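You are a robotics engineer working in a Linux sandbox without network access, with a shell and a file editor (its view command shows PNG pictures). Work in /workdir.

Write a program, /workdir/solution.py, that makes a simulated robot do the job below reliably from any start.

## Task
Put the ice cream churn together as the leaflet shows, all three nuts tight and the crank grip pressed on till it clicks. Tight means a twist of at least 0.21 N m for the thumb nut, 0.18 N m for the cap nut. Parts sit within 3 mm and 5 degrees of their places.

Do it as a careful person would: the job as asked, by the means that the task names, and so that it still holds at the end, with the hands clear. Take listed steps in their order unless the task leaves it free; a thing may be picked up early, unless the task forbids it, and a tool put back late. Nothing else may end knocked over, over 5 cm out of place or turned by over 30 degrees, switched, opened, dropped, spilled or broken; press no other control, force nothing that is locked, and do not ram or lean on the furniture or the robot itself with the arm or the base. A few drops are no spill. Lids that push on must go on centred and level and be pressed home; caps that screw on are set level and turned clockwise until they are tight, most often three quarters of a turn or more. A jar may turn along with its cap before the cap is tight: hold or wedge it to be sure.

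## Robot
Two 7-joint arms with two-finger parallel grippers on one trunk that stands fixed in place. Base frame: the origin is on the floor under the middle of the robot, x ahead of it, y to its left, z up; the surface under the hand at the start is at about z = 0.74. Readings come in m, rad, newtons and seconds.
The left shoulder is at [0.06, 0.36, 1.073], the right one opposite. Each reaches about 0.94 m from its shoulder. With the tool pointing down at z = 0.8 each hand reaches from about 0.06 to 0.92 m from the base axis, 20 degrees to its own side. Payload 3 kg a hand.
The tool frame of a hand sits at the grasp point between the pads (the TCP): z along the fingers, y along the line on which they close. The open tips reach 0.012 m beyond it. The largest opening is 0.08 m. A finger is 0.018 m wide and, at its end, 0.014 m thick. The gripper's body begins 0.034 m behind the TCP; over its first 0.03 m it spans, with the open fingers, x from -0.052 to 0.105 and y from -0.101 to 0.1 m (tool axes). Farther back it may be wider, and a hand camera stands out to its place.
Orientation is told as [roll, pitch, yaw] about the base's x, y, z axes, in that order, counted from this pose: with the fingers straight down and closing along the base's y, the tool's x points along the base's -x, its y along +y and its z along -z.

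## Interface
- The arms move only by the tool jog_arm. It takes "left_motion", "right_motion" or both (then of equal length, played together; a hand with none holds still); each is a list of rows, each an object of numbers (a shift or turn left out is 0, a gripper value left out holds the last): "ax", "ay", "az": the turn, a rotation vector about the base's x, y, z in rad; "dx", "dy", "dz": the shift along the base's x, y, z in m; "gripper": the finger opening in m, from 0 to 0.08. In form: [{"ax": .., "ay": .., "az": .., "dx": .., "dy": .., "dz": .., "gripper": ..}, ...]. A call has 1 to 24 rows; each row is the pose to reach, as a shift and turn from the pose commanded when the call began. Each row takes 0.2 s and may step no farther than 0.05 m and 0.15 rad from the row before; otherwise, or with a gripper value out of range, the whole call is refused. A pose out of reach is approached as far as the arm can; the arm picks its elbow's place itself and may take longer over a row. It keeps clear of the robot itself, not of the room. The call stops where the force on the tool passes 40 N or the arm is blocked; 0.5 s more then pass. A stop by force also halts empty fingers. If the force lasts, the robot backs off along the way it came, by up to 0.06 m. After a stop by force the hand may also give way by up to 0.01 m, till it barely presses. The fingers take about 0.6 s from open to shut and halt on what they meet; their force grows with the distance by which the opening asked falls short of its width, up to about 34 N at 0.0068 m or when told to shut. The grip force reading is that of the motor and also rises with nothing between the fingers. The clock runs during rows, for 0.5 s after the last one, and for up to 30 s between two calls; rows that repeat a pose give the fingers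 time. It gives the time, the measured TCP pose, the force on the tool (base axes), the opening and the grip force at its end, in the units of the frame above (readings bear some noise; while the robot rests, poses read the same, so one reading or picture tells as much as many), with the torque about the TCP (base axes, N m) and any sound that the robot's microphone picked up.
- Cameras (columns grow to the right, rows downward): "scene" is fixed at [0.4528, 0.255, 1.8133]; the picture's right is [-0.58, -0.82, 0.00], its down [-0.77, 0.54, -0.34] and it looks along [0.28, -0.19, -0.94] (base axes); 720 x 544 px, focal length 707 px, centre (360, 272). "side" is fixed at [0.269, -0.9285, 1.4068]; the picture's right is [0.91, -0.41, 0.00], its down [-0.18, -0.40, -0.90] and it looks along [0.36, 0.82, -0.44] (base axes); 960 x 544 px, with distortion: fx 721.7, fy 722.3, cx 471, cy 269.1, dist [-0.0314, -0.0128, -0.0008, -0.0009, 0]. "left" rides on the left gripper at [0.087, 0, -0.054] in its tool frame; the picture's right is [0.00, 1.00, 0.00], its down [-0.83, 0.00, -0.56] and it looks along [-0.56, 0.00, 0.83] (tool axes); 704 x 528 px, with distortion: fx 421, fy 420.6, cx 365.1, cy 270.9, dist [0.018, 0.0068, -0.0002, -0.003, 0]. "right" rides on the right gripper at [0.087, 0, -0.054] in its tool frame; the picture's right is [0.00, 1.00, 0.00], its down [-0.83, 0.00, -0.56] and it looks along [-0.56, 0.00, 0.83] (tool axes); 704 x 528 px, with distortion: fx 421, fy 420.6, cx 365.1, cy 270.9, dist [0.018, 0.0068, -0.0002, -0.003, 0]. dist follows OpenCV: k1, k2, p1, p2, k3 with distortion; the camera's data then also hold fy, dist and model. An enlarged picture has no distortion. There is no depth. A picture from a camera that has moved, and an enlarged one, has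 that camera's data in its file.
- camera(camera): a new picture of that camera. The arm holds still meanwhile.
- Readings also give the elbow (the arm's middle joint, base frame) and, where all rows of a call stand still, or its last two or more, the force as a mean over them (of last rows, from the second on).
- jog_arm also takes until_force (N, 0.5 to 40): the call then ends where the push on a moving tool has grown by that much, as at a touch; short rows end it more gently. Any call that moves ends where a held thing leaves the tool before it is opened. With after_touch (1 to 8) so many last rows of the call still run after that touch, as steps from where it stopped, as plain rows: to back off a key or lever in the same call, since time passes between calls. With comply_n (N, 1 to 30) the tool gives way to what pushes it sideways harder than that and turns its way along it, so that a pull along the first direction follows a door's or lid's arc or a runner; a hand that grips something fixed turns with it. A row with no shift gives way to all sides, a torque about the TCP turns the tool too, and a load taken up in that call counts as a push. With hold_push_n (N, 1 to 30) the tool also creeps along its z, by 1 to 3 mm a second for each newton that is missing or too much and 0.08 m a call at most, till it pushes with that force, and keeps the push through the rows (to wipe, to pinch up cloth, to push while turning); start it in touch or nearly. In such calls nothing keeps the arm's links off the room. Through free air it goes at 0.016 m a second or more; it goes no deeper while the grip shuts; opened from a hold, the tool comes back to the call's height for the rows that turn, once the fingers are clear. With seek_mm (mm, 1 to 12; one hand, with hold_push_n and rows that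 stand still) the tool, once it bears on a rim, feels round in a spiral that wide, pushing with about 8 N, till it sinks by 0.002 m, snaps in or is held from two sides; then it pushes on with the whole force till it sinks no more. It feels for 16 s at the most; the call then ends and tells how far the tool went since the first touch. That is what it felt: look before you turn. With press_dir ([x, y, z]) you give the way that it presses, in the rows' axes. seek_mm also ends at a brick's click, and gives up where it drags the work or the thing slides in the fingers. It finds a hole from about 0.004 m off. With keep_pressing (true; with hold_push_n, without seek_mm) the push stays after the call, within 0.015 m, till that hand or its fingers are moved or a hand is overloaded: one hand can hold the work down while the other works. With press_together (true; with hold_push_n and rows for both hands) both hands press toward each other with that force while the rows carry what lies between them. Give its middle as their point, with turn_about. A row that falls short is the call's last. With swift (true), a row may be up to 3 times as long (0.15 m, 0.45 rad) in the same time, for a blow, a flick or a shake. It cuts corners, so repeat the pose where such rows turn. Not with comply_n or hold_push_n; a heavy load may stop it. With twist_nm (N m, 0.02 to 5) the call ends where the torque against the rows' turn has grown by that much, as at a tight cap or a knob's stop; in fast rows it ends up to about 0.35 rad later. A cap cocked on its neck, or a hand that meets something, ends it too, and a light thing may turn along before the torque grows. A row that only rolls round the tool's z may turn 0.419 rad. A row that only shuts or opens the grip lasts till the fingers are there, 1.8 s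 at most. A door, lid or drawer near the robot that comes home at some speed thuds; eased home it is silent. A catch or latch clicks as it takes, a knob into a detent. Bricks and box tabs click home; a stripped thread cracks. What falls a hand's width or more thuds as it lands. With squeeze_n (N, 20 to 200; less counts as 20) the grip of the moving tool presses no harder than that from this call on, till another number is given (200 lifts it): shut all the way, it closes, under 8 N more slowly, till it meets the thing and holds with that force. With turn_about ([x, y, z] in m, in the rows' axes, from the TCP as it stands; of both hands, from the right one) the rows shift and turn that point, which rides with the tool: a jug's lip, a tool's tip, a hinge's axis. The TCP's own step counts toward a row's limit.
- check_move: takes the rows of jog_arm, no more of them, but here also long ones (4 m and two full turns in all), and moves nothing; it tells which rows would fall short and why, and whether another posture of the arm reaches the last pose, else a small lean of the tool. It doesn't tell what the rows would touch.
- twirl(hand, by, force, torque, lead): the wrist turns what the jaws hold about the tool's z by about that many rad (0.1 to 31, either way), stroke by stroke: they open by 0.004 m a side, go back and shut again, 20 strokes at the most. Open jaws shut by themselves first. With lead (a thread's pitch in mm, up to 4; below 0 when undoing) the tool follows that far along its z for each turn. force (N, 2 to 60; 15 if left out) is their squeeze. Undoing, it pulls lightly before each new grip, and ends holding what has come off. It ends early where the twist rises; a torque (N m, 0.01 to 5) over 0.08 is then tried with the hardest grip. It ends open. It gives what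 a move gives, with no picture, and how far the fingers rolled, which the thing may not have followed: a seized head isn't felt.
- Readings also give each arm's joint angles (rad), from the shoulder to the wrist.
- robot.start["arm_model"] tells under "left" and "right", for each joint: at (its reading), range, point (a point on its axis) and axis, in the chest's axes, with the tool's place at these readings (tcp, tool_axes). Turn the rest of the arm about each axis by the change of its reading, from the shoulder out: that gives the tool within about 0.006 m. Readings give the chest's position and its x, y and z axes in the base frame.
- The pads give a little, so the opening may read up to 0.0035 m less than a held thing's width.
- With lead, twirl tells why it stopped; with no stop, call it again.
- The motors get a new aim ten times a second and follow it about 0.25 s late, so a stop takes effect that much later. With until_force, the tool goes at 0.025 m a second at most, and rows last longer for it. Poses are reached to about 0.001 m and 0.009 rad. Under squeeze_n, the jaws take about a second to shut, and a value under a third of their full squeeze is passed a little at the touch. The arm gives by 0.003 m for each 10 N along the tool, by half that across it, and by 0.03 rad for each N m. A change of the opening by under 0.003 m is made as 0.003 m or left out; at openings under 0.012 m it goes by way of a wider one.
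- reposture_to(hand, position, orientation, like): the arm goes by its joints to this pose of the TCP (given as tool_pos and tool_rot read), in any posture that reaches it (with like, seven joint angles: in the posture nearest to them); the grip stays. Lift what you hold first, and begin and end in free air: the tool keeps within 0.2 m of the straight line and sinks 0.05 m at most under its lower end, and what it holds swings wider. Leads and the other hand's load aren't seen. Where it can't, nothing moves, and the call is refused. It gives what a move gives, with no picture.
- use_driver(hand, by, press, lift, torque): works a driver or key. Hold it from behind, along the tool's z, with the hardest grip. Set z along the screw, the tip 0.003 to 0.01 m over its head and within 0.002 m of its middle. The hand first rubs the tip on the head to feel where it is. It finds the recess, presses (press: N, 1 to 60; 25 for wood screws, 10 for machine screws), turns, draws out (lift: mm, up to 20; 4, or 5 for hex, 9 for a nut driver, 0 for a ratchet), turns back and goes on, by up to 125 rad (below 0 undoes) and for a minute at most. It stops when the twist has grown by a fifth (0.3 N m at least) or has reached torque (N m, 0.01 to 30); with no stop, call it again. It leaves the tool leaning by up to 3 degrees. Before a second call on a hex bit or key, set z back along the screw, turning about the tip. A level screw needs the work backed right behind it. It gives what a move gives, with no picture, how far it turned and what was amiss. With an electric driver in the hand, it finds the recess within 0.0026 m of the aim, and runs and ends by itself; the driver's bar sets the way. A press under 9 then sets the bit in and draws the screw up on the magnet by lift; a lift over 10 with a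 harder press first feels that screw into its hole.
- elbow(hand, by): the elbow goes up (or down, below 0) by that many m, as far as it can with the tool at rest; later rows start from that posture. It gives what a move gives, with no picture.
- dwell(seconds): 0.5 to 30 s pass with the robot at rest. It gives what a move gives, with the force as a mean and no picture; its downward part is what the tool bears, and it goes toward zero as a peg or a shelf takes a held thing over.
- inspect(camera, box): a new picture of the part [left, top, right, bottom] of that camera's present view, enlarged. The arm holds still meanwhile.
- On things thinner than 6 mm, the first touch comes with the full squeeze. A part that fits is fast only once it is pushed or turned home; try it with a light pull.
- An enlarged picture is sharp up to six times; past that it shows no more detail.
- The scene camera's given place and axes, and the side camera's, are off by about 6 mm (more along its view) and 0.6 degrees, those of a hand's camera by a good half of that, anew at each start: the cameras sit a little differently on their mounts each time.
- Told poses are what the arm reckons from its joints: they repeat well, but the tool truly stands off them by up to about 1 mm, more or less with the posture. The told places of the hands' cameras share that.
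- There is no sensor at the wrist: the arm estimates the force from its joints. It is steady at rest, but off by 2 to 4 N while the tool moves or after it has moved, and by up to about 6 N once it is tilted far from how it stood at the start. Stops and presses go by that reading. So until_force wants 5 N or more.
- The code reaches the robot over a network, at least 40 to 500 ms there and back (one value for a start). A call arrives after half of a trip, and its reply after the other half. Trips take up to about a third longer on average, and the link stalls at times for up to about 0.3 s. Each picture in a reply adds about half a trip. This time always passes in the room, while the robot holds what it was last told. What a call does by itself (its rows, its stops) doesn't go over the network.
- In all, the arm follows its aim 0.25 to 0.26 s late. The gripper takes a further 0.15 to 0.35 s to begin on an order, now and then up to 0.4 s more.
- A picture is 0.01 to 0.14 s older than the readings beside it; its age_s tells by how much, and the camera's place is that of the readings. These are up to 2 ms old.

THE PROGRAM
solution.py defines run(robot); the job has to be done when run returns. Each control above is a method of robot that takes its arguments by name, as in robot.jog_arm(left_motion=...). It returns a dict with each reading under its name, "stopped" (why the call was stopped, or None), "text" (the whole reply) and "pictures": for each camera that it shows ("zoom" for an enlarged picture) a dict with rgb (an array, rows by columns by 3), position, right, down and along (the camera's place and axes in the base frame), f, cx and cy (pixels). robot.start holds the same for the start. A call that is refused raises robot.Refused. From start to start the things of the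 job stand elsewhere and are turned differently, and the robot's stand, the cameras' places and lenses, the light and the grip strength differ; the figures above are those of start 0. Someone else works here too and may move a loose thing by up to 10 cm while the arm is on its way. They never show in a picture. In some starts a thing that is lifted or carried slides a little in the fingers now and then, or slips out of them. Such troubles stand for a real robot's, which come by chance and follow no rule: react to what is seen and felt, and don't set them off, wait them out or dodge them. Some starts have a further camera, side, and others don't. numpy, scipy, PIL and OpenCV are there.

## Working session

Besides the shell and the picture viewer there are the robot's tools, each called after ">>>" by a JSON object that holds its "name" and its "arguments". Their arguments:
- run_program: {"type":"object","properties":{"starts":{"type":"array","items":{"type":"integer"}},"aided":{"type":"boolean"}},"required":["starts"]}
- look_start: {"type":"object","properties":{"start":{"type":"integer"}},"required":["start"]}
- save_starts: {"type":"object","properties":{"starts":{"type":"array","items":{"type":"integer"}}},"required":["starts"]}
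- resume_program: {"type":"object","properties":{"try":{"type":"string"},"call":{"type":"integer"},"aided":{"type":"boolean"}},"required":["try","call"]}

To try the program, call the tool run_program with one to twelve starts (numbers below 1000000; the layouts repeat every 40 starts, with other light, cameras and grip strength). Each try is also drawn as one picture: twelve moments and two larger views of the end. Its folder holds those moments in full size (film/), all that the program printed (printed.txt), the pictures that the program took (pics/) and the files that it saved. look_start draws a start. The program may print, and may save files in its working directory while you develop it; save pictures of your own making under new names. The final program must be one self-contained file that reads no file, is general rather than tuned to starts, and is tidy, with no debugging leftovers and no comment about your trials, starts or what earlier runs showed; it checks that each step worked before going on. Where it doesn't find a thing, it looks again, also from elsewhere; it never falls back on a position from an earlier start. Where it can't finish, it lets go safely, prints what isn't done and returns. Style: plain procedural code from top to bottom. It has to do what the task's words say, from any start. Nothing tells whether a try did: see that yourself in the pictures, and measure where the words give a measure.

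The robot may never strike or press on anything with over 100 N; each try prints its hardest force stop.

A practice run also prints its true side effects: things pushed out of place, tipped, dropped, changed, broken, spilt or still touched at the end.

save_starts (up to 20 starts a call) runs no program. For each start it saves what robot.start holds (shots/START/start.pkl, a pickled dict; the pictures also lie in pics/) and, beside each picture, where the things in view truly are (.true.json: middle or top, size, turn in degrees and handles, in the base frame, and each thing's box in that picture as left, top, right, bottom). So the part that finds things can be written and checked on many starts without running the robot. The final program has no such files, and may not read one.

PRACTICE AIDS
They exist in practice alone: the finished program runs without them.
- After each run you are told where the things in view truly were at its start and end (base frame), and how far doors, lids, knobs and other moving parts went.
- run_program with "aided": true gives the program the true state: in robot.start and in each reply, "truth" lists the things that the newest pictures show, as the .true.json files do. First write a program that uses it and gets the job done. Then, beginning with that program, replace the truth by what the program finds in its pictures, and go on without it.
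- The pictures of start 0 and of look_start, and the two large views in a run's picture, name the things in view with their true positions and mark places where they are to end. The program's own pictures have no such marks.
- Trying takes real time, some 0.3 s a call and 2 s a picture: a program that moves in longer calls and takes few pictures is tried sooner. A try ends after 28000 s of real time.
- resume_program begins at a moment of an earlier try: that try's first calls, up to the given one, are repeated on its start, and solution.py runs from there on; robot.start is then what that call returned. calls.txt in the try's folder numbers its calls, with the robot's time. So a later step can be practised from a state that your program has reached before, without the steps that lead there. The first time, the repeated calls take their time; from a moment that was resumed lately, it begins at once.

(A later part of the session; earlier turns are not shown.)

```bash
cd /workdir; cat src/30_fit.py src/35_find.py
```

```text
# ---------------------------------------------------------------- fitting shapes to pictures

MOUNT = frame((0.0866, 0, -0.0535)) @ frame(turn=(0, -0.5966, 0)) @ frame(turn=(0, 0, np.pi / 2))


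def prepare(shot, camera):
    """A picture with its camera's pose, its colour gradients and a field of edge directions."""
    rgb = cv2.GaussianBlur(shot["rgb"].astype(np.float32), (0, 0), 1.0)
    level = cv2.GaussianBlur(rgb, (0, 0), 4.0) + 12
    sharp = rgb - 0.7 * cv2.GaussianBlur(rgb, (0, 0), 3.0)
    gradients = []
    for order in ((1, 0), (0, 1)):
        gradient = cv2.Sobel(sharp, cv2.CV_32F, *order, scale=1 / 8) / level
        grey = gradient.mean(2, keepdims=True)
        gradients.append(np.dstack([grey, 1.5 * (gradient - grey)]))
    gx, gy = gradients
    xx, yy, xy = (gx * gx).sum(2), (gy * gy).sum(2), (gx * gy).sum(2)
    tensor = np.dstack([xx - yy, 2 * xy, xx + yy])
    field = tensor[..., :2] / (tensor[..., 2:] + 0.012 ** 2)
    return dict(rgb=rgb, tensor=tensor, field={0: field}, camera=camera, blockers=[],
                f=shot["f"], centre=np.array([shot["cx"], shot["cy"]]))


def pixels(picture, points):
    """Where points, given in the camera's frame, show in its picture."""
    return picture["centre"] + picture["f"] * points[..., :2] / np.maximum(points[..., 2:], 1e-3)


def project(picture, points):
    return pixels(picture, apply(inv(picture["camera"]), points))


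def sample(image, places):
    """The image's values at a table of places."""
    places = places.astype(np.float32)
    return np.concatenate([cv2.remap(image, places[first:first + 30000], None, cv2.INTER_LINEAR)
                           for first in range(0, len(places), 30000)])


def hidden(points, eye, solids):
    """Which points one of the convex solids hides from the eye."""
    covered = np.zeros(len(points), bool)
    for _, planes in solids:
        here = points @ planes[:, :3].T + planes[:, 3] + 0.0002
        there = planes[:, :3] @ eye + planes[:, 3] + 0.0002
        crossing = here / (here - there + 1e-12)
        covered |= np.where(here > there, crossing, 0).max(1).clip(0) < np.where(here > there, 1, crossing).min(1)
    return covered


def edges(shape, pose, picture, count=300):
    """Points and tangents, in the shape's frame, along the edges that the picture should show, and their share."""
    to_camera = inv(picture["camera"]) @ pose
    lines = list(shape["lines"])
    for corners, _ in shape["solids"]:
        order = cv2.convexHull(pixels(picture, apply(to_camera, corners)).astype(np.float32), returnPoints=False)
        lines.append(corners[np.r_[order.ravel(), order[0]]])
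    points, tangents = spaced(lines, count)
    seen = ~hidden(points, inv(to_camera)[:3, 3], shape["solids"] + shape["masks"])
    facing = seen.sum()
    for solids, place in picture["blockers"]:
        seen &= ~hidden(apply(inv(place) @ pose, points), apply(inv(place), picture["camera"][:3, 3]), solids)
    place = pixels(picture, apply(to_camera, points))
    seen &= ((place > 3) & (place < np.array(picture["rgb"].shape[1::-1]) - 4)).all(1)
    return points[seen], tangents[seen], seen.sum() / max(facing, 1)


def places_and_normals(picture, points, tangents):
    place = pixels(picture, points)
    way = pixels(picture, points + 1e-4 * tangents) - place
    way /= norm(way, axis=-1, keepdims=True) + 1e-9
    return place, way[..., ::-1] * (1, -1)


def agreement(image, normals):
    """How strongly edges, read from a tensor or a field, run across the given normals."""
    return image[..., 0] * (normals[..., 0] ** 2 - normals[..., 1] ** 2) + image[..., 1] * 2 * normals.prod(-1)


def offsets(spans, steps):
    """A grid of small motions, as poses, over shifts and turns of up to the given spans."""
    axes = [np.arange(-(span // step), span // step + 1) * step for span, step in zip(spans, steps)]
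    grid = np.stack(np.meshgrid(*axes, indexing="ij"), -1).reshape(-1, 6)
    poses = np.tile(np.eye(4), (len(grid), 1, 1))
    poses[:, :3, :3] = Rotation.from_rotvec(grid[:, 3:]).as_matrix()
    poses[:, :3, 3] = grid[:, :3]
    return poses


def search(shape, pose, picture, candidates, step):
    """The merit of each candidate pose, all of them close to the given one."""
    points, tangents, share = edges(shape, pose, picture, 200)
    if len(points) < 12:
        return np.zeros(len(candidates))
    blur = 0.5 * step * picture["f"] / norm(pose[:3, 3] - picture["camera"][:3, 3])
    blur = round(2 * max(blur, 0.8)) / 2
    fields = picture["field"]
    if blur not in fields:
        fields[blur] = cv2.GaussianBlur(fields[0], (0, 0), blur) * np.hypot(1, blur / 1.2)
    to_camera = (inv(picture["camera"]) @ candidates).astype(np.float32)
    turns = to_camera[:, :3, :3].transpose(0, 2, 1)
    place, normals = places_and_normals(picture, points @ turns + to_camera[:, None, :3, 3], tangents @ turns)
    return share * agreement(sample(fields[blur], place), normals).clip(-0.3, 1).mean(1)


def nearest_edges(shape, pose, picture, window):
    """For each edge point: how far off the picture's edge lies (m), its strength and its lever on the pose."""
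    points, tangents, _ = edges(shape, pose, picture, 500)
    if len(points) < 12:
        return np.zeros(0), np.zeros(0), np.zeros((0, 6))
    to_camera = inv(picture["camera"]) @ pose
    seen = apply(to_camera, points)
    place, normals = places_and_normals(picture, seen, tangents @ to_camera[:3, :3].T)
    pixel = seen[:, 2] / picture["f"]
    reach = max(window / np.median(pixel), 1.5)
    steps = np.arange(-np.ceil(1.6 * reach) - 1, np.ceil(1.6 * reach) + 2)
    tensor = sample(picture["tensor"], place[:, None] + steps[:, None] * normals[:, None])
    power = agreement(tensor, normals[:, None]).clip(0)
    size = np.sqrt(power)
    peaks = (size[:, 1:-1] >= size[:, :-2]) & (size[:, 1:-1] > size[:, 2:])
    strength = peaks * (power / (tensor[..., 2] + 0.012 ** 2))[:, 1:-1]
    best = (strength * size[:, 1:-1] ** 0.5 * np.exp(-(steps[1:-1] / reach) ** 2)).argmax(1)
    rows = np.arange(len(points))
    before, top, after = (size[rows, best + k] for k in range(3))
    miss = (steps[best + 1] + 0.5 * (after - before) / np.maximum(2 * top - before - after, 1e-9)) * pixel
    push = np.c_[normals, -(normals * seen[:, :2]).sum(1) / seen[:, 2]] @ to_camera[:3, :3]
    return miss, strength[rows, best], np.c_[push, np.cross(points, push)]


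def refine(shape, pose, picture, spread, basis=None, window=0.0015):
    """Moves a pose until the shape's edges lie on those of the picture; gives it with a score from 0 to 1.

    spread is the pose's uncertainty in shift and turn, along the axes of basis (default: its own).
    """
    basis = pose if basis is None else basis
    inner, spread, motion = inv(basis) @ pose, np.maximum(spread, 1e-7), np.zeros(6)
    for scale in (1, 0.7, 0.5, 0.35, 0.25, 0.25):
        pose = basis @ frame(motion[:3], motion[3:]) @ inner
        miss, strength, lever = nearest_edges(shape, pose, picture, window * scale)
        if len(miss) < 12:
            return pose, 0.0
        push = lever[:, :3] @ inner[:3, :3].T
        lever = np.c_[push, lever[:, 3:] @ inner[:3, :3].T + np.cross(inner[:3, 3], push)] * spread
        change = np.zeros(6)
        for _ in range(4):
            left = miss - lever @ change
            weight = strength / (1 + (left / (0.5 * window * scale)) ** 2) ** 2 / (0.4 * window) ** 2
            change = np.linalg.solve((lever.T * weight) @ lever + np.eye(6), (lever.T * weight) @ miss - motion / spread)
        motion = motion + change * spread
    slack = max(0.3 * window, 1.2 * norm(pose[:3, 3] - picture["camera"][:3, 3]) / picture["f"])
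    score = np.mean(strength * np.exp(-((miss - lever @ change) / slack) ** 2))
    return basis @ frame(motion[:3], motion[3:]) @ inner, score


def fit(shape, guess, picture, spans, step=0.001, basis=None, spread=None):
    """Searches round a guess, as far as the spans of shift and turn along the axes of basis, and refines the best."""
    basis = guess if basis is None else basis
    points = apply(inv(basis) @ guess, edges(shape, guess, picture)[0])
    levers = [max(norm(np.cross(axis, points), axis=1).max(initial=0), 0.004) for axis in np.eye(3)]
    motions = offsets(spans, [step] * 3 + [1.2 * step / lever for lever in levers])
    best = basis @ motions[search(shape, guess, picture, basis @ motions @ inv(basis) @ guess, step).argmax()]
    spread = np.maximum(np.multiply(spans, 0.5), (0.0003, 0.0003, 0.0003, 0, 0, 0)) if spread is None else spread
    return refine(shape, best @ inv(basis) @ guess, picture, spread, best, max(0.0015, 1.5 * step))


# ---------------------------------------------------------------- finding parts on the table

def spots(radius, z, count=6):
    return circle(radius, z, sides=count)[:-1]


def points_mm(*points):
    return np.array(points) / 1000


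# For each part: its colour, points on it that show this colour, the turn after which it looks the same
# (0 if it is round) and the step in which its turn is tried. Larger parts come first.
LOOKS = {
    "tub": ("red", points_mm(*[(x, y, 134) for x in (-102, -90, 90, 102) for y in (-7, 7)]), 180, 5),
    "bridge": ("red", points_mm(*[(x, y, 12) for x in (-104, -55, -20, 20, 55, 104) for y in (-9, 9)]), 180, 3),
    "canister": ("steel", spots(36, 100, 10), 0, 1),
    "lid": ("cream", spots(38, 10, 10), 0, 1),
    "dasher": ("cream", points_mm(*[(x, 0, 79) for x in (-33, 33, -24, -15, 15, 24)]), 180, 12),
    "crank": ("red", points_mm((-9, 0, 11), (10, 8, 11), (10, -8, 11), (28, 0, 11), (42, 7, 11), (42, -7, 11)), 360, 8),
    "first nut": ("brass", spots(8, 14), 60, 20),
    "second nut": ("brass", spots(8, 14), 60, 20),
    "cap nut": ("black", spots(8, 18), 60, 20),
    "grip": ("brown", np.vstack([spots(7, 42, 4), spots(5, 15, 4)]), 0, 1),
}
# The angles, in degrees about its x, by which a part that has fallen may lie rolled over.
ROLLS = {"canister": [90, -90], "dasher": [90], "first nut": [90, 180], "second nut": [90, 180], "crank": [90, -90],
         "cap nut": [90], "grip": [87]}
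PROPPED_ROLLS = {"dasher": [79, 103]}
DASHER_FOOT = 0.004


def resting(name, roll):
    """A part's pose on the table at the origin, rolled over by this angle."""
    if not roll:
        return upright(0, 0, TABLE + (DASHER_FOOT if name == "dasher" else 0))
    pose = frame(turn=(roll, 0, 0))
    points = apply(pose, SHAPES[name]["cloud"])
    return shifted(pose, 0, -(points[:, 1].min() + points[:, 1].max()) / 2, TABLE - points[:, 2].min())


def nearest_roll(name, pose):
    return min(np.radians([0] + ROLLS.get(name, [])), key=lambda roll: abs(wrap(roll - roll_of(pose))))


def likely_rolls(name):
    """The rolls with which a part may rest now: after a setback it may have toppled."""
    return np.radians([0] + (ROLLS.get(name, []) + PROPPED_ROLLS.get(name, []) if state["setbacks"] else []))


def toppled(pose):
    return pose[2, 2] < 0.5


def footprint(name, pose, count):
    """So many points on the table round the part at this pose."""
    points = apply(pose, SHAPES[name]["cloud"])[:, :2]
    return spaced([loop(1000 * points[ConvexHull(points).vertices], 1000 * TABLE)], count)[0]


def outline(name, pose):
    return FULL_CANISTER if name == "canister" and toppled(pose) else SHAPES[name]


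def colour_mask(picture, colour):
    """Where the picture has this colour, judged against the wood of the table, which fills most of it."""
    logs = np.log(picture["rgb"] + 6)
    tint = np.dstack([logs.mean(2), logs[..., 0] - logs[..., 1], logs[..., 1] - logs[..., 2]])
    light, red, yellow = np.moveaxis(tint - np.median(tint[60:350:4, ::4].reshape(-1, 3), axis=0), 2, 0)
    mask = {"wood": (abs(red) < 0.1) & (abs(yellow) < 0.1),
            "red": red > 0.22,
            "steel": (red < -0.09) & (yellow < -0.2),
            "cream": (red < -0.06) & (yellow < -0.06) & (light > -0.9),
            "brass": (yellow > 0.18) & (red < 0.25),
            "black": (light < -0.3) & (red < -0.05) & (yellow < -0.12),
            "brown": (light < -0.4) & (red > -0.1) & (red < 0.25)}[colour]
    return cv2.dilate(mask.astype(np.float32), np.ones((3, 3)))


def seen_past(picture, *left_out):
    """The picture, told that the fingers and all known things but these may hide what is looked for."""
    blockers = [(SHAPES[name]["solids"] + SHAPES[name]["masks"], pose)
                for name, pose in things.items() if name not in left_out]
    return dict(picture, blockers=picture["blockers"] + blockers)


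def middle_of(name, pose):
    return apply(pose, SHAPES[name]["cloud"]).mean(0)


def locate(name, guess, picture, span=0.006, turn=0.1):
    """Fits a part at rest to a picture, from a guess that may be off by span and turn."""
    spans, basis, view = np.array([span, span, 0, 0, 0, turn if LOOKS[name][2] else 0]), guess, seen_past(picture, name)
    if toppled(guess):
        spans[5], basis = turn, upright(*middle_of(name, guess), yaw_of(guess))
    spread = spans / 2
    if toppled(guess) and name in ("dasher", "crank"):
        spread[2:5] = 0.001, 0.03, 0.05
    pose, score = fit(outline(name, guess), guess, view, spans, max(span / 8, 0.001), basis, spread)
    if toppled(pose) and name in TELLTALES and len(edges(TELLTALES[name], pose, view)[0]) > 60:
        score += 0.4 * (refine(TELLTALES[name], pose, view, [0.0003] * 3 + [0] * 3)[1] - 0.55)
    return pose, score


def find(name, picture, roll, near=None):
    """Searches the table in a picture, or only near a spot, for a part that rests with this roll; gives a pose and a score."""
    colour, keys, period, turn_step = LOOKS[name]
    view, rest = seen_past(picture, name), resting(name, roll)
    mask, wood = colour_mask(picture, colour), colour_mask(picture, "wood")
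    keys, around = apply(rest, keys), footprint(name, rest, 16)
    around[:, :2] *= 1.05 + 0.008 / norm(around[:, :2], axis=1, keepdims=True)
    farthest, least_wood = 1.0, 0.45
    if abs(rest[2, 2]) < 0.5:
        period, turn_step = 360, np.degrees(0.006 / norm(around[:, :2], axis=1).max())
        if name == "canister":
            keys, period, farthest, least_wood = points_mm(*[(0, y, 820) for y in (-8, 8, -24, 24)]), 180, 0.88, 0.3
    x, y = np.meshgrid(np.arange(0.52, farthest, 0.004), np.arange(-0.42, 0.68, 0.004))
    grid = np.c_[x.ravel(), y.ravel(), np.zeros(x.size)]
    if near is not None:
        grid = grid[norm(grid[:, :2] - near[:2], axis=1) < 0.04]
    for spot in state["empty spots"]:
        grid = grid[norm(grid[:, :2] - spot, axis=1) > 0.015]
    tried = []
    for yaw in np.radians(np.arange(0, max(period, 1), turn_step)):
        places, turn = grid, upright(0, 0, 0, yaw)
        for image, points, least in ((mask, keys[:2], 0.4), (mask, keys, 0.72), (wood, around, least_wood)):
            if len(places):
                places = places[sample(image, project(picture, places[:, None] + apply(turn, points))).mean(1) > least]
        for solids, pose in view["blockers"]:
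            middles = apply(inv(pose), places + apply(turn, keys).mean(0))
            places = places[~hidden(middles, apply(inv(pose), picture["camera"][:3, 3]), solids)]
        tiles = np.floor(places[:, :2] / 0.04) @ (1, 100)
        for tile in np.unique(tiles):
            candidates = np.tile(turn @ rest, (np.sum(tiles == tile), 1, 1))
            candidates[:, :3, 3] += places[tiles == tile]
            merit = search(outline(name, rest), candidates[len(candidates) // 2], view, candidates, 0.004)
            tried.append((merit.max(), candidates[merit.argmax()]))
    tried.sort(key=lambda entry: -entry[0])
    fits = [locate(name, pose, picture, 0.005, np.radians(turn_step)) for _, pose in tried[:8]]
    fits = [(pose, score * edges(outline(name, pose), pose, view)[2]) for pose, score in fits]
    return best_fit(fits)


def best_fit(fits):
    return max(fits, key=lambda entry: entry[1], default=(None, 0.0))
```

```bash
cd /workdir; cat src/40_motion.py src/50_look.py
```

```text
# ---------------------------------------------------------------- moving the arms

SHOULDERS = {"left": np.array([0.06, 0.36, 1.073]), "right": np.array([0.06, -0.36, 1.073])}
SIGN = {"left": 1, "right": -1}
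OTHER = {"left": "right", "right": "left"}
REACH = 0.706
ROW_KEYS = ("dx", "dy", "dz", "ax", "ay", "az")

state = {}
things = {}


def send(control, **arguments):
    reply = getattr(state["robot"], control)(**arguments)
    if "left_tool_pos" in reply:
        state["readings"] = reply
    state["heard"] += "".join(line for line in reply["text"].splitlines() if line.startswith("heard"))
    return reply


def reading(hand, name):
    return state["readings"][hand + "_" + name]


def tool(hand):
    return frame(reading(hand, "tool_pos"), Rotation.from_euler("xyz", reading(hand, "tool_rot")).as_rotvec()) @ DOWN


def hand_pose(x, y, z, yaw=0.0, pitch=0.0):
    """A tool pose with the fingers down; a pitch below 0 swings them away from the camera's side."""
    return upright(x, y, z, yaw) @ frame(turn=(0, pitch, 0)) @ DOWN


def backed(pose, distance):
    return pose @ frame((0, 0, -distance))


def heading(hand, pose):
    way = pose[:3, 3] - SHOULDERS[hand]
    return np.arctan2(way[1], way[0])


def stretch(hand, pose):
    """How far the arm has to stretch from its shoulder to its wrist for this pose of the tool."""
    way = pose[:3, 3] - 0.207 * pose[:3, 2] - SHOULDERS[hand]
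    along = way @ pose[:3, 2]
    return np.hypot(along, norm(way - along * pose[:3, 2]) - 0.088)


def yaw_and_lean(pose):
    axis = np.cross((0, 0, -1.0), pose[:3, 2])
    lean = axis * np.arctan2(norm(axis), -pose[2, 2]) / max(norm(axis), 1e-9)
    return yaw_of(frame(turn=-lean) @ pose @ DOWN), lean


def wrist_turn(hand, pose):
    """The tool's yaw, counted from the middle of the wrist's range, which spans 2.86 rad either way."""
    return wrap(yaw_and_lean(pose)[0] - heading(hand, pose) + SIGN[hand] * 0.785)


def between(hand, start, end, step=0.045):
    """Poses from start to end, turning the way round that stays within the wrist's range."""
    yaws = [wrist_turn(hand, pose) + heading(hand, pose) - SIGN[hand] * 0.785 for pose in (start, end)]
    first, last = (np.r_[pose[:3, 3], yaw_and_lean(pose)[1], yaw] for pose, yaw in zip((start, end), yaws))
    change = last - first
    count = int(max(norm(change[:3]) / step, norm(change[3:6]) / 0.14 + abs(change[6]) / 0.14)) + 1
    steps = (first + change * (index + 1) / count for index in range(count))
    return [frame(values[:3], values[3:6]) @ upright(0, 0, 0, values[6]) @ DOWN for values in steps]


def row(start, end):
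    return dict(zip(ROW_KEYS, map(float, np.r_[end[:3, 3] - start[:3, 3], turn_of(end @ inv(start))])))


def jog(hand, rows, **options):
    return send("jog_arm", **{hand + "_motion": rows}, **options)


def follow(hand, poses, opening=None, **options):
    """Moves the tool through the poses; gives the last reply, which tells of a stop."""
    poses = [tool(hand)] + list(poses)
    for first in range(0, len(poses) - 1, 20):
        rows = [row(poses[first], pose) for pose in poses[first + 1:first + 21]]
        if opening is not None:
            rows = [dict(values, gripper=opening) for values in rows]
        reply = jog(hand, rows, **options)
        if reply["stopped"]:
            break
    return reply


def move(hand, target, step=0.045, **options):
    return follow(hand, between(hand, tool(hand), target, step), **options)


def settle(hand, target):
    """Takes out what a move has left of error."""
    for _ in range(3):
        error = inv(tool(hand)) @ target
        if norm(error[:3, 3]) < 0.0006 and norm(turn_of(error)) < 0.004:
            break
        move(hand, target)


def grip(hand, opening):
    jog(hand, [dict(gripper=float(opening))])
    return reading(hand, "opening")


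# ---------------------------------------------------------------- keeping clear

def obstacles(*left_out):
    """Points on all known things, and on a slope behind them that stands for the leaflet."""
    clouds = [apply(pose, SHAPES[name]["cloud"]) for name, pose in things.items() if name not in left_out]
    y, height = np.meshgrid(np.arange(-0.4, 0.5, 0.02), np.arange(0, 0.28, 0.02))
    clouds.append(np.c_[state["back"] + 0.7 * height.ravel(), y.ravel(), TABLE + height.ravel()])
    return np.vstack(clouds)


def clearance(pose, boxes, cloud):
    """The least distance (up to 0.04 m) from boxes that ride with the pose to the points."""
    points = apply(inv(pose), cloud)
    points = points[((points > boxes[:, 0].min(0) - 0.04) & (points < boxes[:, 1].max(0) + 0.04)).all(1)]
    outside = np.maximum(boxes[:, None, 0] - points, points - boxes[:, None, 1]).clip(0)
    return np.sqrt((outside ** 2).sum(2).min(initial=0.04 ** 2))


def headroom(pose, boxes):
    """How high the boxes stay above the table."""
    return pose[2, 3] + (boxes * pose[2, :3]).min(1).sum(1).min() - TABLE


def load_boxes(hand):
    """The hand's boxes, with one more for what it holds and for how far that could slide down."""
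    boxes = hand_boxes(max(reading(hand, "opening"), 0.0))
    if hand in state["held"]:
        name, in_hand = state["held"][hand]
        points = apply(in_hand, SHAPES[name]["cloud"])
        slide = np.clip(0.012 - points[:, 2].min(), 0, 0.04) - 0.01
        points = np.vstack([points, points - slide * tool(hand)[2, :3]])
        boxes = np.vstack([boxes, [[points.min(0), points.max(0)]]])
    return boxes


def within_reach(hand, pose):
    """The pose, drawn toward the shoulder as far as it takes to reach it."""
    back = -0.005 * np.array([np.cos(heading(hand, pose)), np.sin(heading(hand, pose))])
    while stretch(hand, pose) > REACH + 0.004:
        pose = shifted(pose, *back)
    return pose


def route(hand, target, opening):
    """The lowest way up, across and down to the target that passes everything with room to spare."""
    start = tool(hand)
    boxes = np.vstack([load_boxes(hand), hand_boxes(opening or 0.0)])
    cloud = obstacles(*[name for name, _ in state["held"].values()])
    lowest = max(start[2, 3], target[2, 3], TABLE + 0.06)
    for height in np.arange(lowest, max(lowest, 1.1) + 0.01, 0.02):
        up, over = (within_reach(hand, shifted(pose, dz=height - pose[2, 3])) for pose in (start, target))
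        room = min([0.025] + [clearance(pose, boxes, cloud) - 0.002 for pose in (start, target) if pose[2, 3] > height - 0.01])
        if all(clearance(pose, boxes, cloud) >= max(room, 0.012) and headroom(pose, boxes) > 0.005
               for pose in [up] + between(hand, up, over, 0.015)):
            break
    poses = []
    for first, last in ((start, up), (up, over), (over, target)):
        if norm(first - last) > 0.003 or last is target:
            poses += between(hand, first, last, 0.03 if hand in state["held"] else 0.045) + [last]
    return poses


def check_hold(hand):
    """Makes sure that the fingers still have the part that they took."""
    if hand in state["held"] and reading(hand, "opening") < 0.0015:
        name = state["held"].pop(hand)[0]
        del things[name]
        raise RuntimeError("the %s slipped out of the fingers" % name)


def travel(hand, target, opening=None):
    """Goes through free air to the target, which has open room above it."""
    check_hold(hand)
    reply = follow(hand, route(hand, target, opening), opening)
    check_hold(hand)
    error = inv(tool(hand)) @ target
    if norm(error[:3, 3]) > 0.012 or norm(turn_of(error)) > 0.12:
        raise RuntimeError("the %s arm did not get where it was sent (%s)" % (hand, reply["stopped"] or "out of reach"))


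def park(hand):
    target = hand_pose(0.47, SIGN[hand] * 0.42, 1.03)
    if norm(tool(hand) - target) > 0.05:
        travel(hand, target)


# ---------------------------------------------------------------- looking

VIEWPOINTS = [("left", 0.58, 0.16, 1.12, 0), ("right", 0.60, -0.14, 1.06, 0), ("left", 0.58, 0.38, 1.10, 0),
              ("left", 0.72, 0.36, 1.06, -1.2), ("right", 0.72, -0.12, 1.06, 1.0), ("left", 0.54, 0.10, 1.02, 0),
              ("right", 0.74, -0.16, 1.04, 0), ("left", 0.74, 0.42, 1.06, 0)]


def look(hand, points=None):
    """A picture from a hand's camera: all of its view, or enlarged on the given points."""
    lens = state["robot"].start["pictures"][hand]
    size = np.array(lens["rgb"].shape[1::-1])
    middle, half = size / 2, size / 2
    if points is not None:
        seen = apply(inv(tool(hand) @ state["mount"][hand]), points)
        place = pixels(dict(f=lens["f"], centre=np.array([lens["cx"], lens["cy"]])), seen).clip(0, size)
        margin = 0.014 * lens["f"] / max(seen[:, 2].mean(), 0.05)
        half = size * np.clip(max((np.ptp(place, axis=0) / 2 + margin) / size), 0.1, 0.5)
        middle = np.clip((place.min(0) + place.max(0)) / 2, half, size - half)
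    shot = send("inspect", camera=hand, box=[int(edge) for edge in np.r_[middle - half, middle + half]])["pictures"]["zoom"]
    axes = Rotation.from_matrix(np.array([shot["right"], shot["down"], shot["along"]]).T)
    pose = frame(shot["position"], axes.as_rotvec()) @ inv(MOUNT)
    picture = dict(prepare(shot, pose @ state["mount"][hand]), tool=pose)
    for boxes, place in ((hand_boxes(reading(hand, "opening"))[:4], pose),
                         (hand_boxes(reading(OTHER[hand], "opening")), tool(OTHER[hand]))):
        picture["blockers"].append(([solid([corners]) for corners in box_corners(boxes)], place))
    if hand in state["held"]:
        name, in_hand = state["held"][hand]
        things[name] = pose @ in_hand
    return picture


def look_at(hand, name):
    return look(hand, apply(things[name], SHAPES[name]["cloud"]))


def calibrate(hand):
    """Finds, once, how the camera really sits on the hand, from the edges of the open pads."""
    for _, x, y, z, yaw in [viewpoint for viewpoint in VIEWPOINTS if viewpoint[0] == hand]:
        if state["mount"][hand] is MOUNT:
            travel(hand, hand_pose(x, y, z, yaw), 0.08)
            picture = dict(look(hand, apply(tool(hand), np.vstack(OPEN_PADS["lines"]))), camera=MOUNT, blockers=[])
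            shifts = offsets((0.01, 0.01, 0.014, 0, 0, 0), [0.001] * 6)
            pose = shifts[search(OPEN_PADS, np.eye(4), picture, shifts, 0.001).argmax()]
            pose, score = refine(OPEN_PADS, pose, picture, [0.004] * 3 + [0.006] * 3, pose @ MOUNT, 0.001)
            note("calibrate", hand, score)  #D
            if score > 0.5:
                state["mount"][hand] = inv(pose) @ MOUNT
    if state["mount"][hand] is MOUNT:
        raise RuntimeError("the %s camera does not show the pads" % hand)


def recognise(names, picture):
    """Enters those of the named parts that the picture shows on the table."""
    for name in names:
        fits = [find(name, picture, roll) for roll in likely_rolls(name)]
        pose, score = best_fit(fits)
        note("find", name, score, pose, all=" ".join("%.2f" % fit[1] for fit in fits))  #D
        if score > (0.44 if state["setbacks"] else 0.52):
            things[name] = pose
            if name == "tub":
                things[name] = upright(*pose[:3, 3], wrap(yaw_of(pose) + np.pi / 2, np.pi) - np.pi / 2)
            if name == "dasher" and not toppled(pose) and score > 0.6 - 0.6 * ("stand" not in things):
                things["stand"] = upright(*pose[:2, 3], TABLE)


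def survey(names, viewpoints=VIEWPOINTS):
    """Looks over the table, from one place after another, until the named parts are found; tells whether they are."""
    for hand, x, y, z, yaw in viewpoints:
        missing = [name for name in names if name not in things]
        if missing and hand not in state["held"]:
            park(OTHER[hand])
            calibrate(hand)
            travel(hand, hand_pose(x, y, z, yaw), 0.08)
            picture = look(hand)
            recognise(missing, picture)
            for name in missing * 3:
                if state["setbacks"] and name in things and name not in ["tub"] + state["examined"] and not examine(name):
                    recognise([name] * (name not in things), picture)
    return all(name in things for name in names)


def examine(name):
    """Looks from close above, past what stands in the way, at what has been taken for a part; tells whether it is that."""
    points, cloud = apply(things[name], SHAPES[name]["cloud"]), obstacles()
    hand = "left" if points[:, 1].mean() > 0 else "right"
    lens, views = state["robot"].start["pictures"][hand], []
    for yaw in (0, 1.0, -1.0):
        target = within_reach(hand, hand_pose(*points.mean(0)[:2], max(points[:, 2].max() + 0.12, 0.9), yaw))
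        while clearance(target, hand_boxes(0.08), cloud) < 0.025:
            target = within_reach(hand, shifted(target, dz=0.02))
        view = seen_past(dict(lens, camera=target @ MOUNT, centre=np.array([lens["cx"], lens["cy"]]), blockers=[]), name)
        views.append((target, edges(outline(name, things[name]), things[name], view)[2] - 0.1 * abs(yaw)))
    park(OTHER[hand])
    calibrate(hand)
    travel(hand, best_fit(views)[0], 0.08)
    return look_closely(hand, name)


def look_closely(hand, name):
    """Measures a part at rest and what stands round it; forgets the part if it is not there, and tells so."""
    picture, guesses, middle = look(hand), [things[name]], middle_of(name, things[name])
    if state["setbacks"] and name != "tub" and not ("tub" in things and norm(middle[:2] - things["tub"][:2, 3]) < 0.08):
        fits = [find(name, picture, roll, middle) for roll in likely_rolls(name)]
        guesses += [pose for pose, score in fits if score > 0.3]
    enlarged = look(hand, np.vstack([apply(guess, SHAPES[name]["cloud"]) for guess in guesses]))
    fits = [locate(name, guess, enlarged, 0.012, 0.15) for guess in guesses]
    pose, score = best_fit(fits)
    note("close", name, score, pose, off=pose[:3, 3] - things[name][:3, 3], all=" ".join("%.2f" % fit[1] for fit in fits))  #D
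    if score < (0.25 if name == "tub" else 0.44):
        del things[name]
        state["empty spots"].append(middle[:2])
        recognise([name], picture)
        return False
    update(name, pose)
    state["examined"].append(name)
    for other in [other for other in things if other in LOOKS and other not in ["tub", name] + state["seated"]]:
        if edges(SHAPES[other], things[other], seen_past(picture, other))[2] > 0.5:
            pose, score = locate(other, things[other], picture, 0.008)
            if score < 0.4 and name != "tub":
                pose, score = find(other, picture, 0)
                score -= 0.15
            note("  near", other, score, pose)  #D
            if score > 0.5:
                update(other, pose)
    return True


def update(name, pose):
    """Gives a part its measured pose, and moves along what is joined to it."""
    joined = [name]
    if name == "tub" or name in state["seated"]:
        joined = ["tub"] + state["seated"]
    elif name == "dasher" and norm((things["stand"] - things[name])[:3, 3]) < 0.01:
        joined.append("stand")
    change = pose @ inv(things[name])
    for part in joined:
        things[part] = change @ things[part]


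def measure_churn():
    """Measures from above where the churn stands now, and searches the table for it if it is gone."""
    park("right")
    for _ in range(3):
        before = things["tub"]
        travel("left", within_reach("left", hand_pose(*before[:2, 3], 1.0, yaw_of(before) + np.pi / 2)), 0.08)
        if look_closely("left", "tub"):
            return
        survey(["tub"])
        pose, things["tub"] = things.get("tub", before), before
        update("tub", pose)
    raise RuntimeError("the churn is nowhere to be seen")


def churn_in_place(hand):
    """Whether the churn still stands where it was measured."""
    name = "bridge" if "bridge" in state["seated"] else "tub"
    pose, score = locate(name, things[name], look(hand), 0.005, 0.02)
    note("track", name, score, pose, off=pose[:3, 3] - things[name][:3, 3])  #D
    return score > 0.25


# How far, in shift and tilt, a part that has dropped into the churn may be off its seat.
ASTRAY = {"canister": (0.028, 0.028, 0.008, 0.15, 0.15), "dasher": (0.012, 0.012, 0.004, 0.4, 0.4),
          "lid": (0.016, 0.016, 0.024, 0.4, 0.4)}


def search_churn(name, seat):
    """Looks whether a part that is missing is on its seat or close to it."""
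    measure_churn()
    guess, (_, _, period, turn_step) = things["tub"] @ seat, LOOKS[name]
    spans = ASTRAY.get(name, (0.004, 0.004, 0.008, 0.1, 0.1))
    points = apply(guess, SHAPES[name]["cloud"])
    picture = seen_past(look("left", np.vstack([points + spans[:3], points - spans[:3]])), name)
    fits = [fit(SHAPES[name], guess @ upright(0, 0, 0, turn), picture, (*spans, 0), 0.003,
                spread=(0.002, 0.002, 0.002, 0.03, 0.03, 0.1)) for turn in np.radians(np.arange(0, max(period, 1), turn_step))]
    pose, score = best_fit(fits)
    note("churn", name, score, pose)  #D
    if score > 0.5:
        things[name] = pose


def measure_shaft(hand, lean):
    """Measures how the dasher, which stands loosely in its socket, leans and is turned."""
    picture = seen_past(look(hand, apply(things["dasher"], SHAFT["cloud"])), "dasher")
    pose, score = fit(SHAFT, things["dasher"], picture, (0, 0, 0, lean, lean, 0.2), 0.0007)
    note("shaft", "dasher", score, pose, off=apply(pose, (0, 0, .14)) - apply(things["dasher"], (0, 0, .14)))  #D
    if score > 0.25:
        things["dasher"] = pose
    return score > 0.25


def measure_held(hand):
    """Measures how the part sits in the fingers, where it may have slid down or swung."""
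    name, in_hand = state["held"][hand]
    body = apply(tool(hand) @ in_hand, SHAPES[name]["cloud"])
    picture = seen_past(look(hand, np.vstack([body, body - (0, 0, 0.015)])), name)
    edges_shown = FULL_CANISTER if name == "canister" else SHAPES[name]
    pads = upright(*picture["tool"][:3, 3], yaw_of(picture["tool"] @ upright(0, 0, 0, np.pi / 2)) - np.pi / 2)
    spread = (0.0005, 0.0005, 0.002, 0.02, 0.02, 0.05 if name == "dasher" else 0.005)
    fits = [fit(edges_shown, things[name], picture, (0, 0, 0.002, 0, 0.04, 0), basis=pads, spread=spread)]
    for drop in np.arange(0, body[:, 2].max() - pads[2, 3] + 0.012, 0.008):
        pose, score = fit(edges_shown, shifted(things[name], dz=-drop), picture, (0, 0, 0.004, 0, 0.3, 0), basis=pads, spread=spread)
        fits.append((pose, score - 0.08))
    pose, score = best_fit(fits)
    if name == "bridge":
        by_holes, holes_score = fit(BRIDGE_HOLES, pose, picture, (0.006, 0, 0, 0, 0, 0), 0.0005, spread=(0.002, 0.0002, 0, 0, 0, 0))
        pose = by_holes if holes_score > 0.35 else pose
    change = inv(picture["tool"]) @ pose @ inv(in_hand)  #D
    note("held", name, score, pose, off=change[:3, 3], turn=turn_of(change))  #D
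    if score > 0.3:
        state["held"][hand] = name, inv(picture["tool"]) @ pose
        things[name] = pose
    return score > 0.3
```

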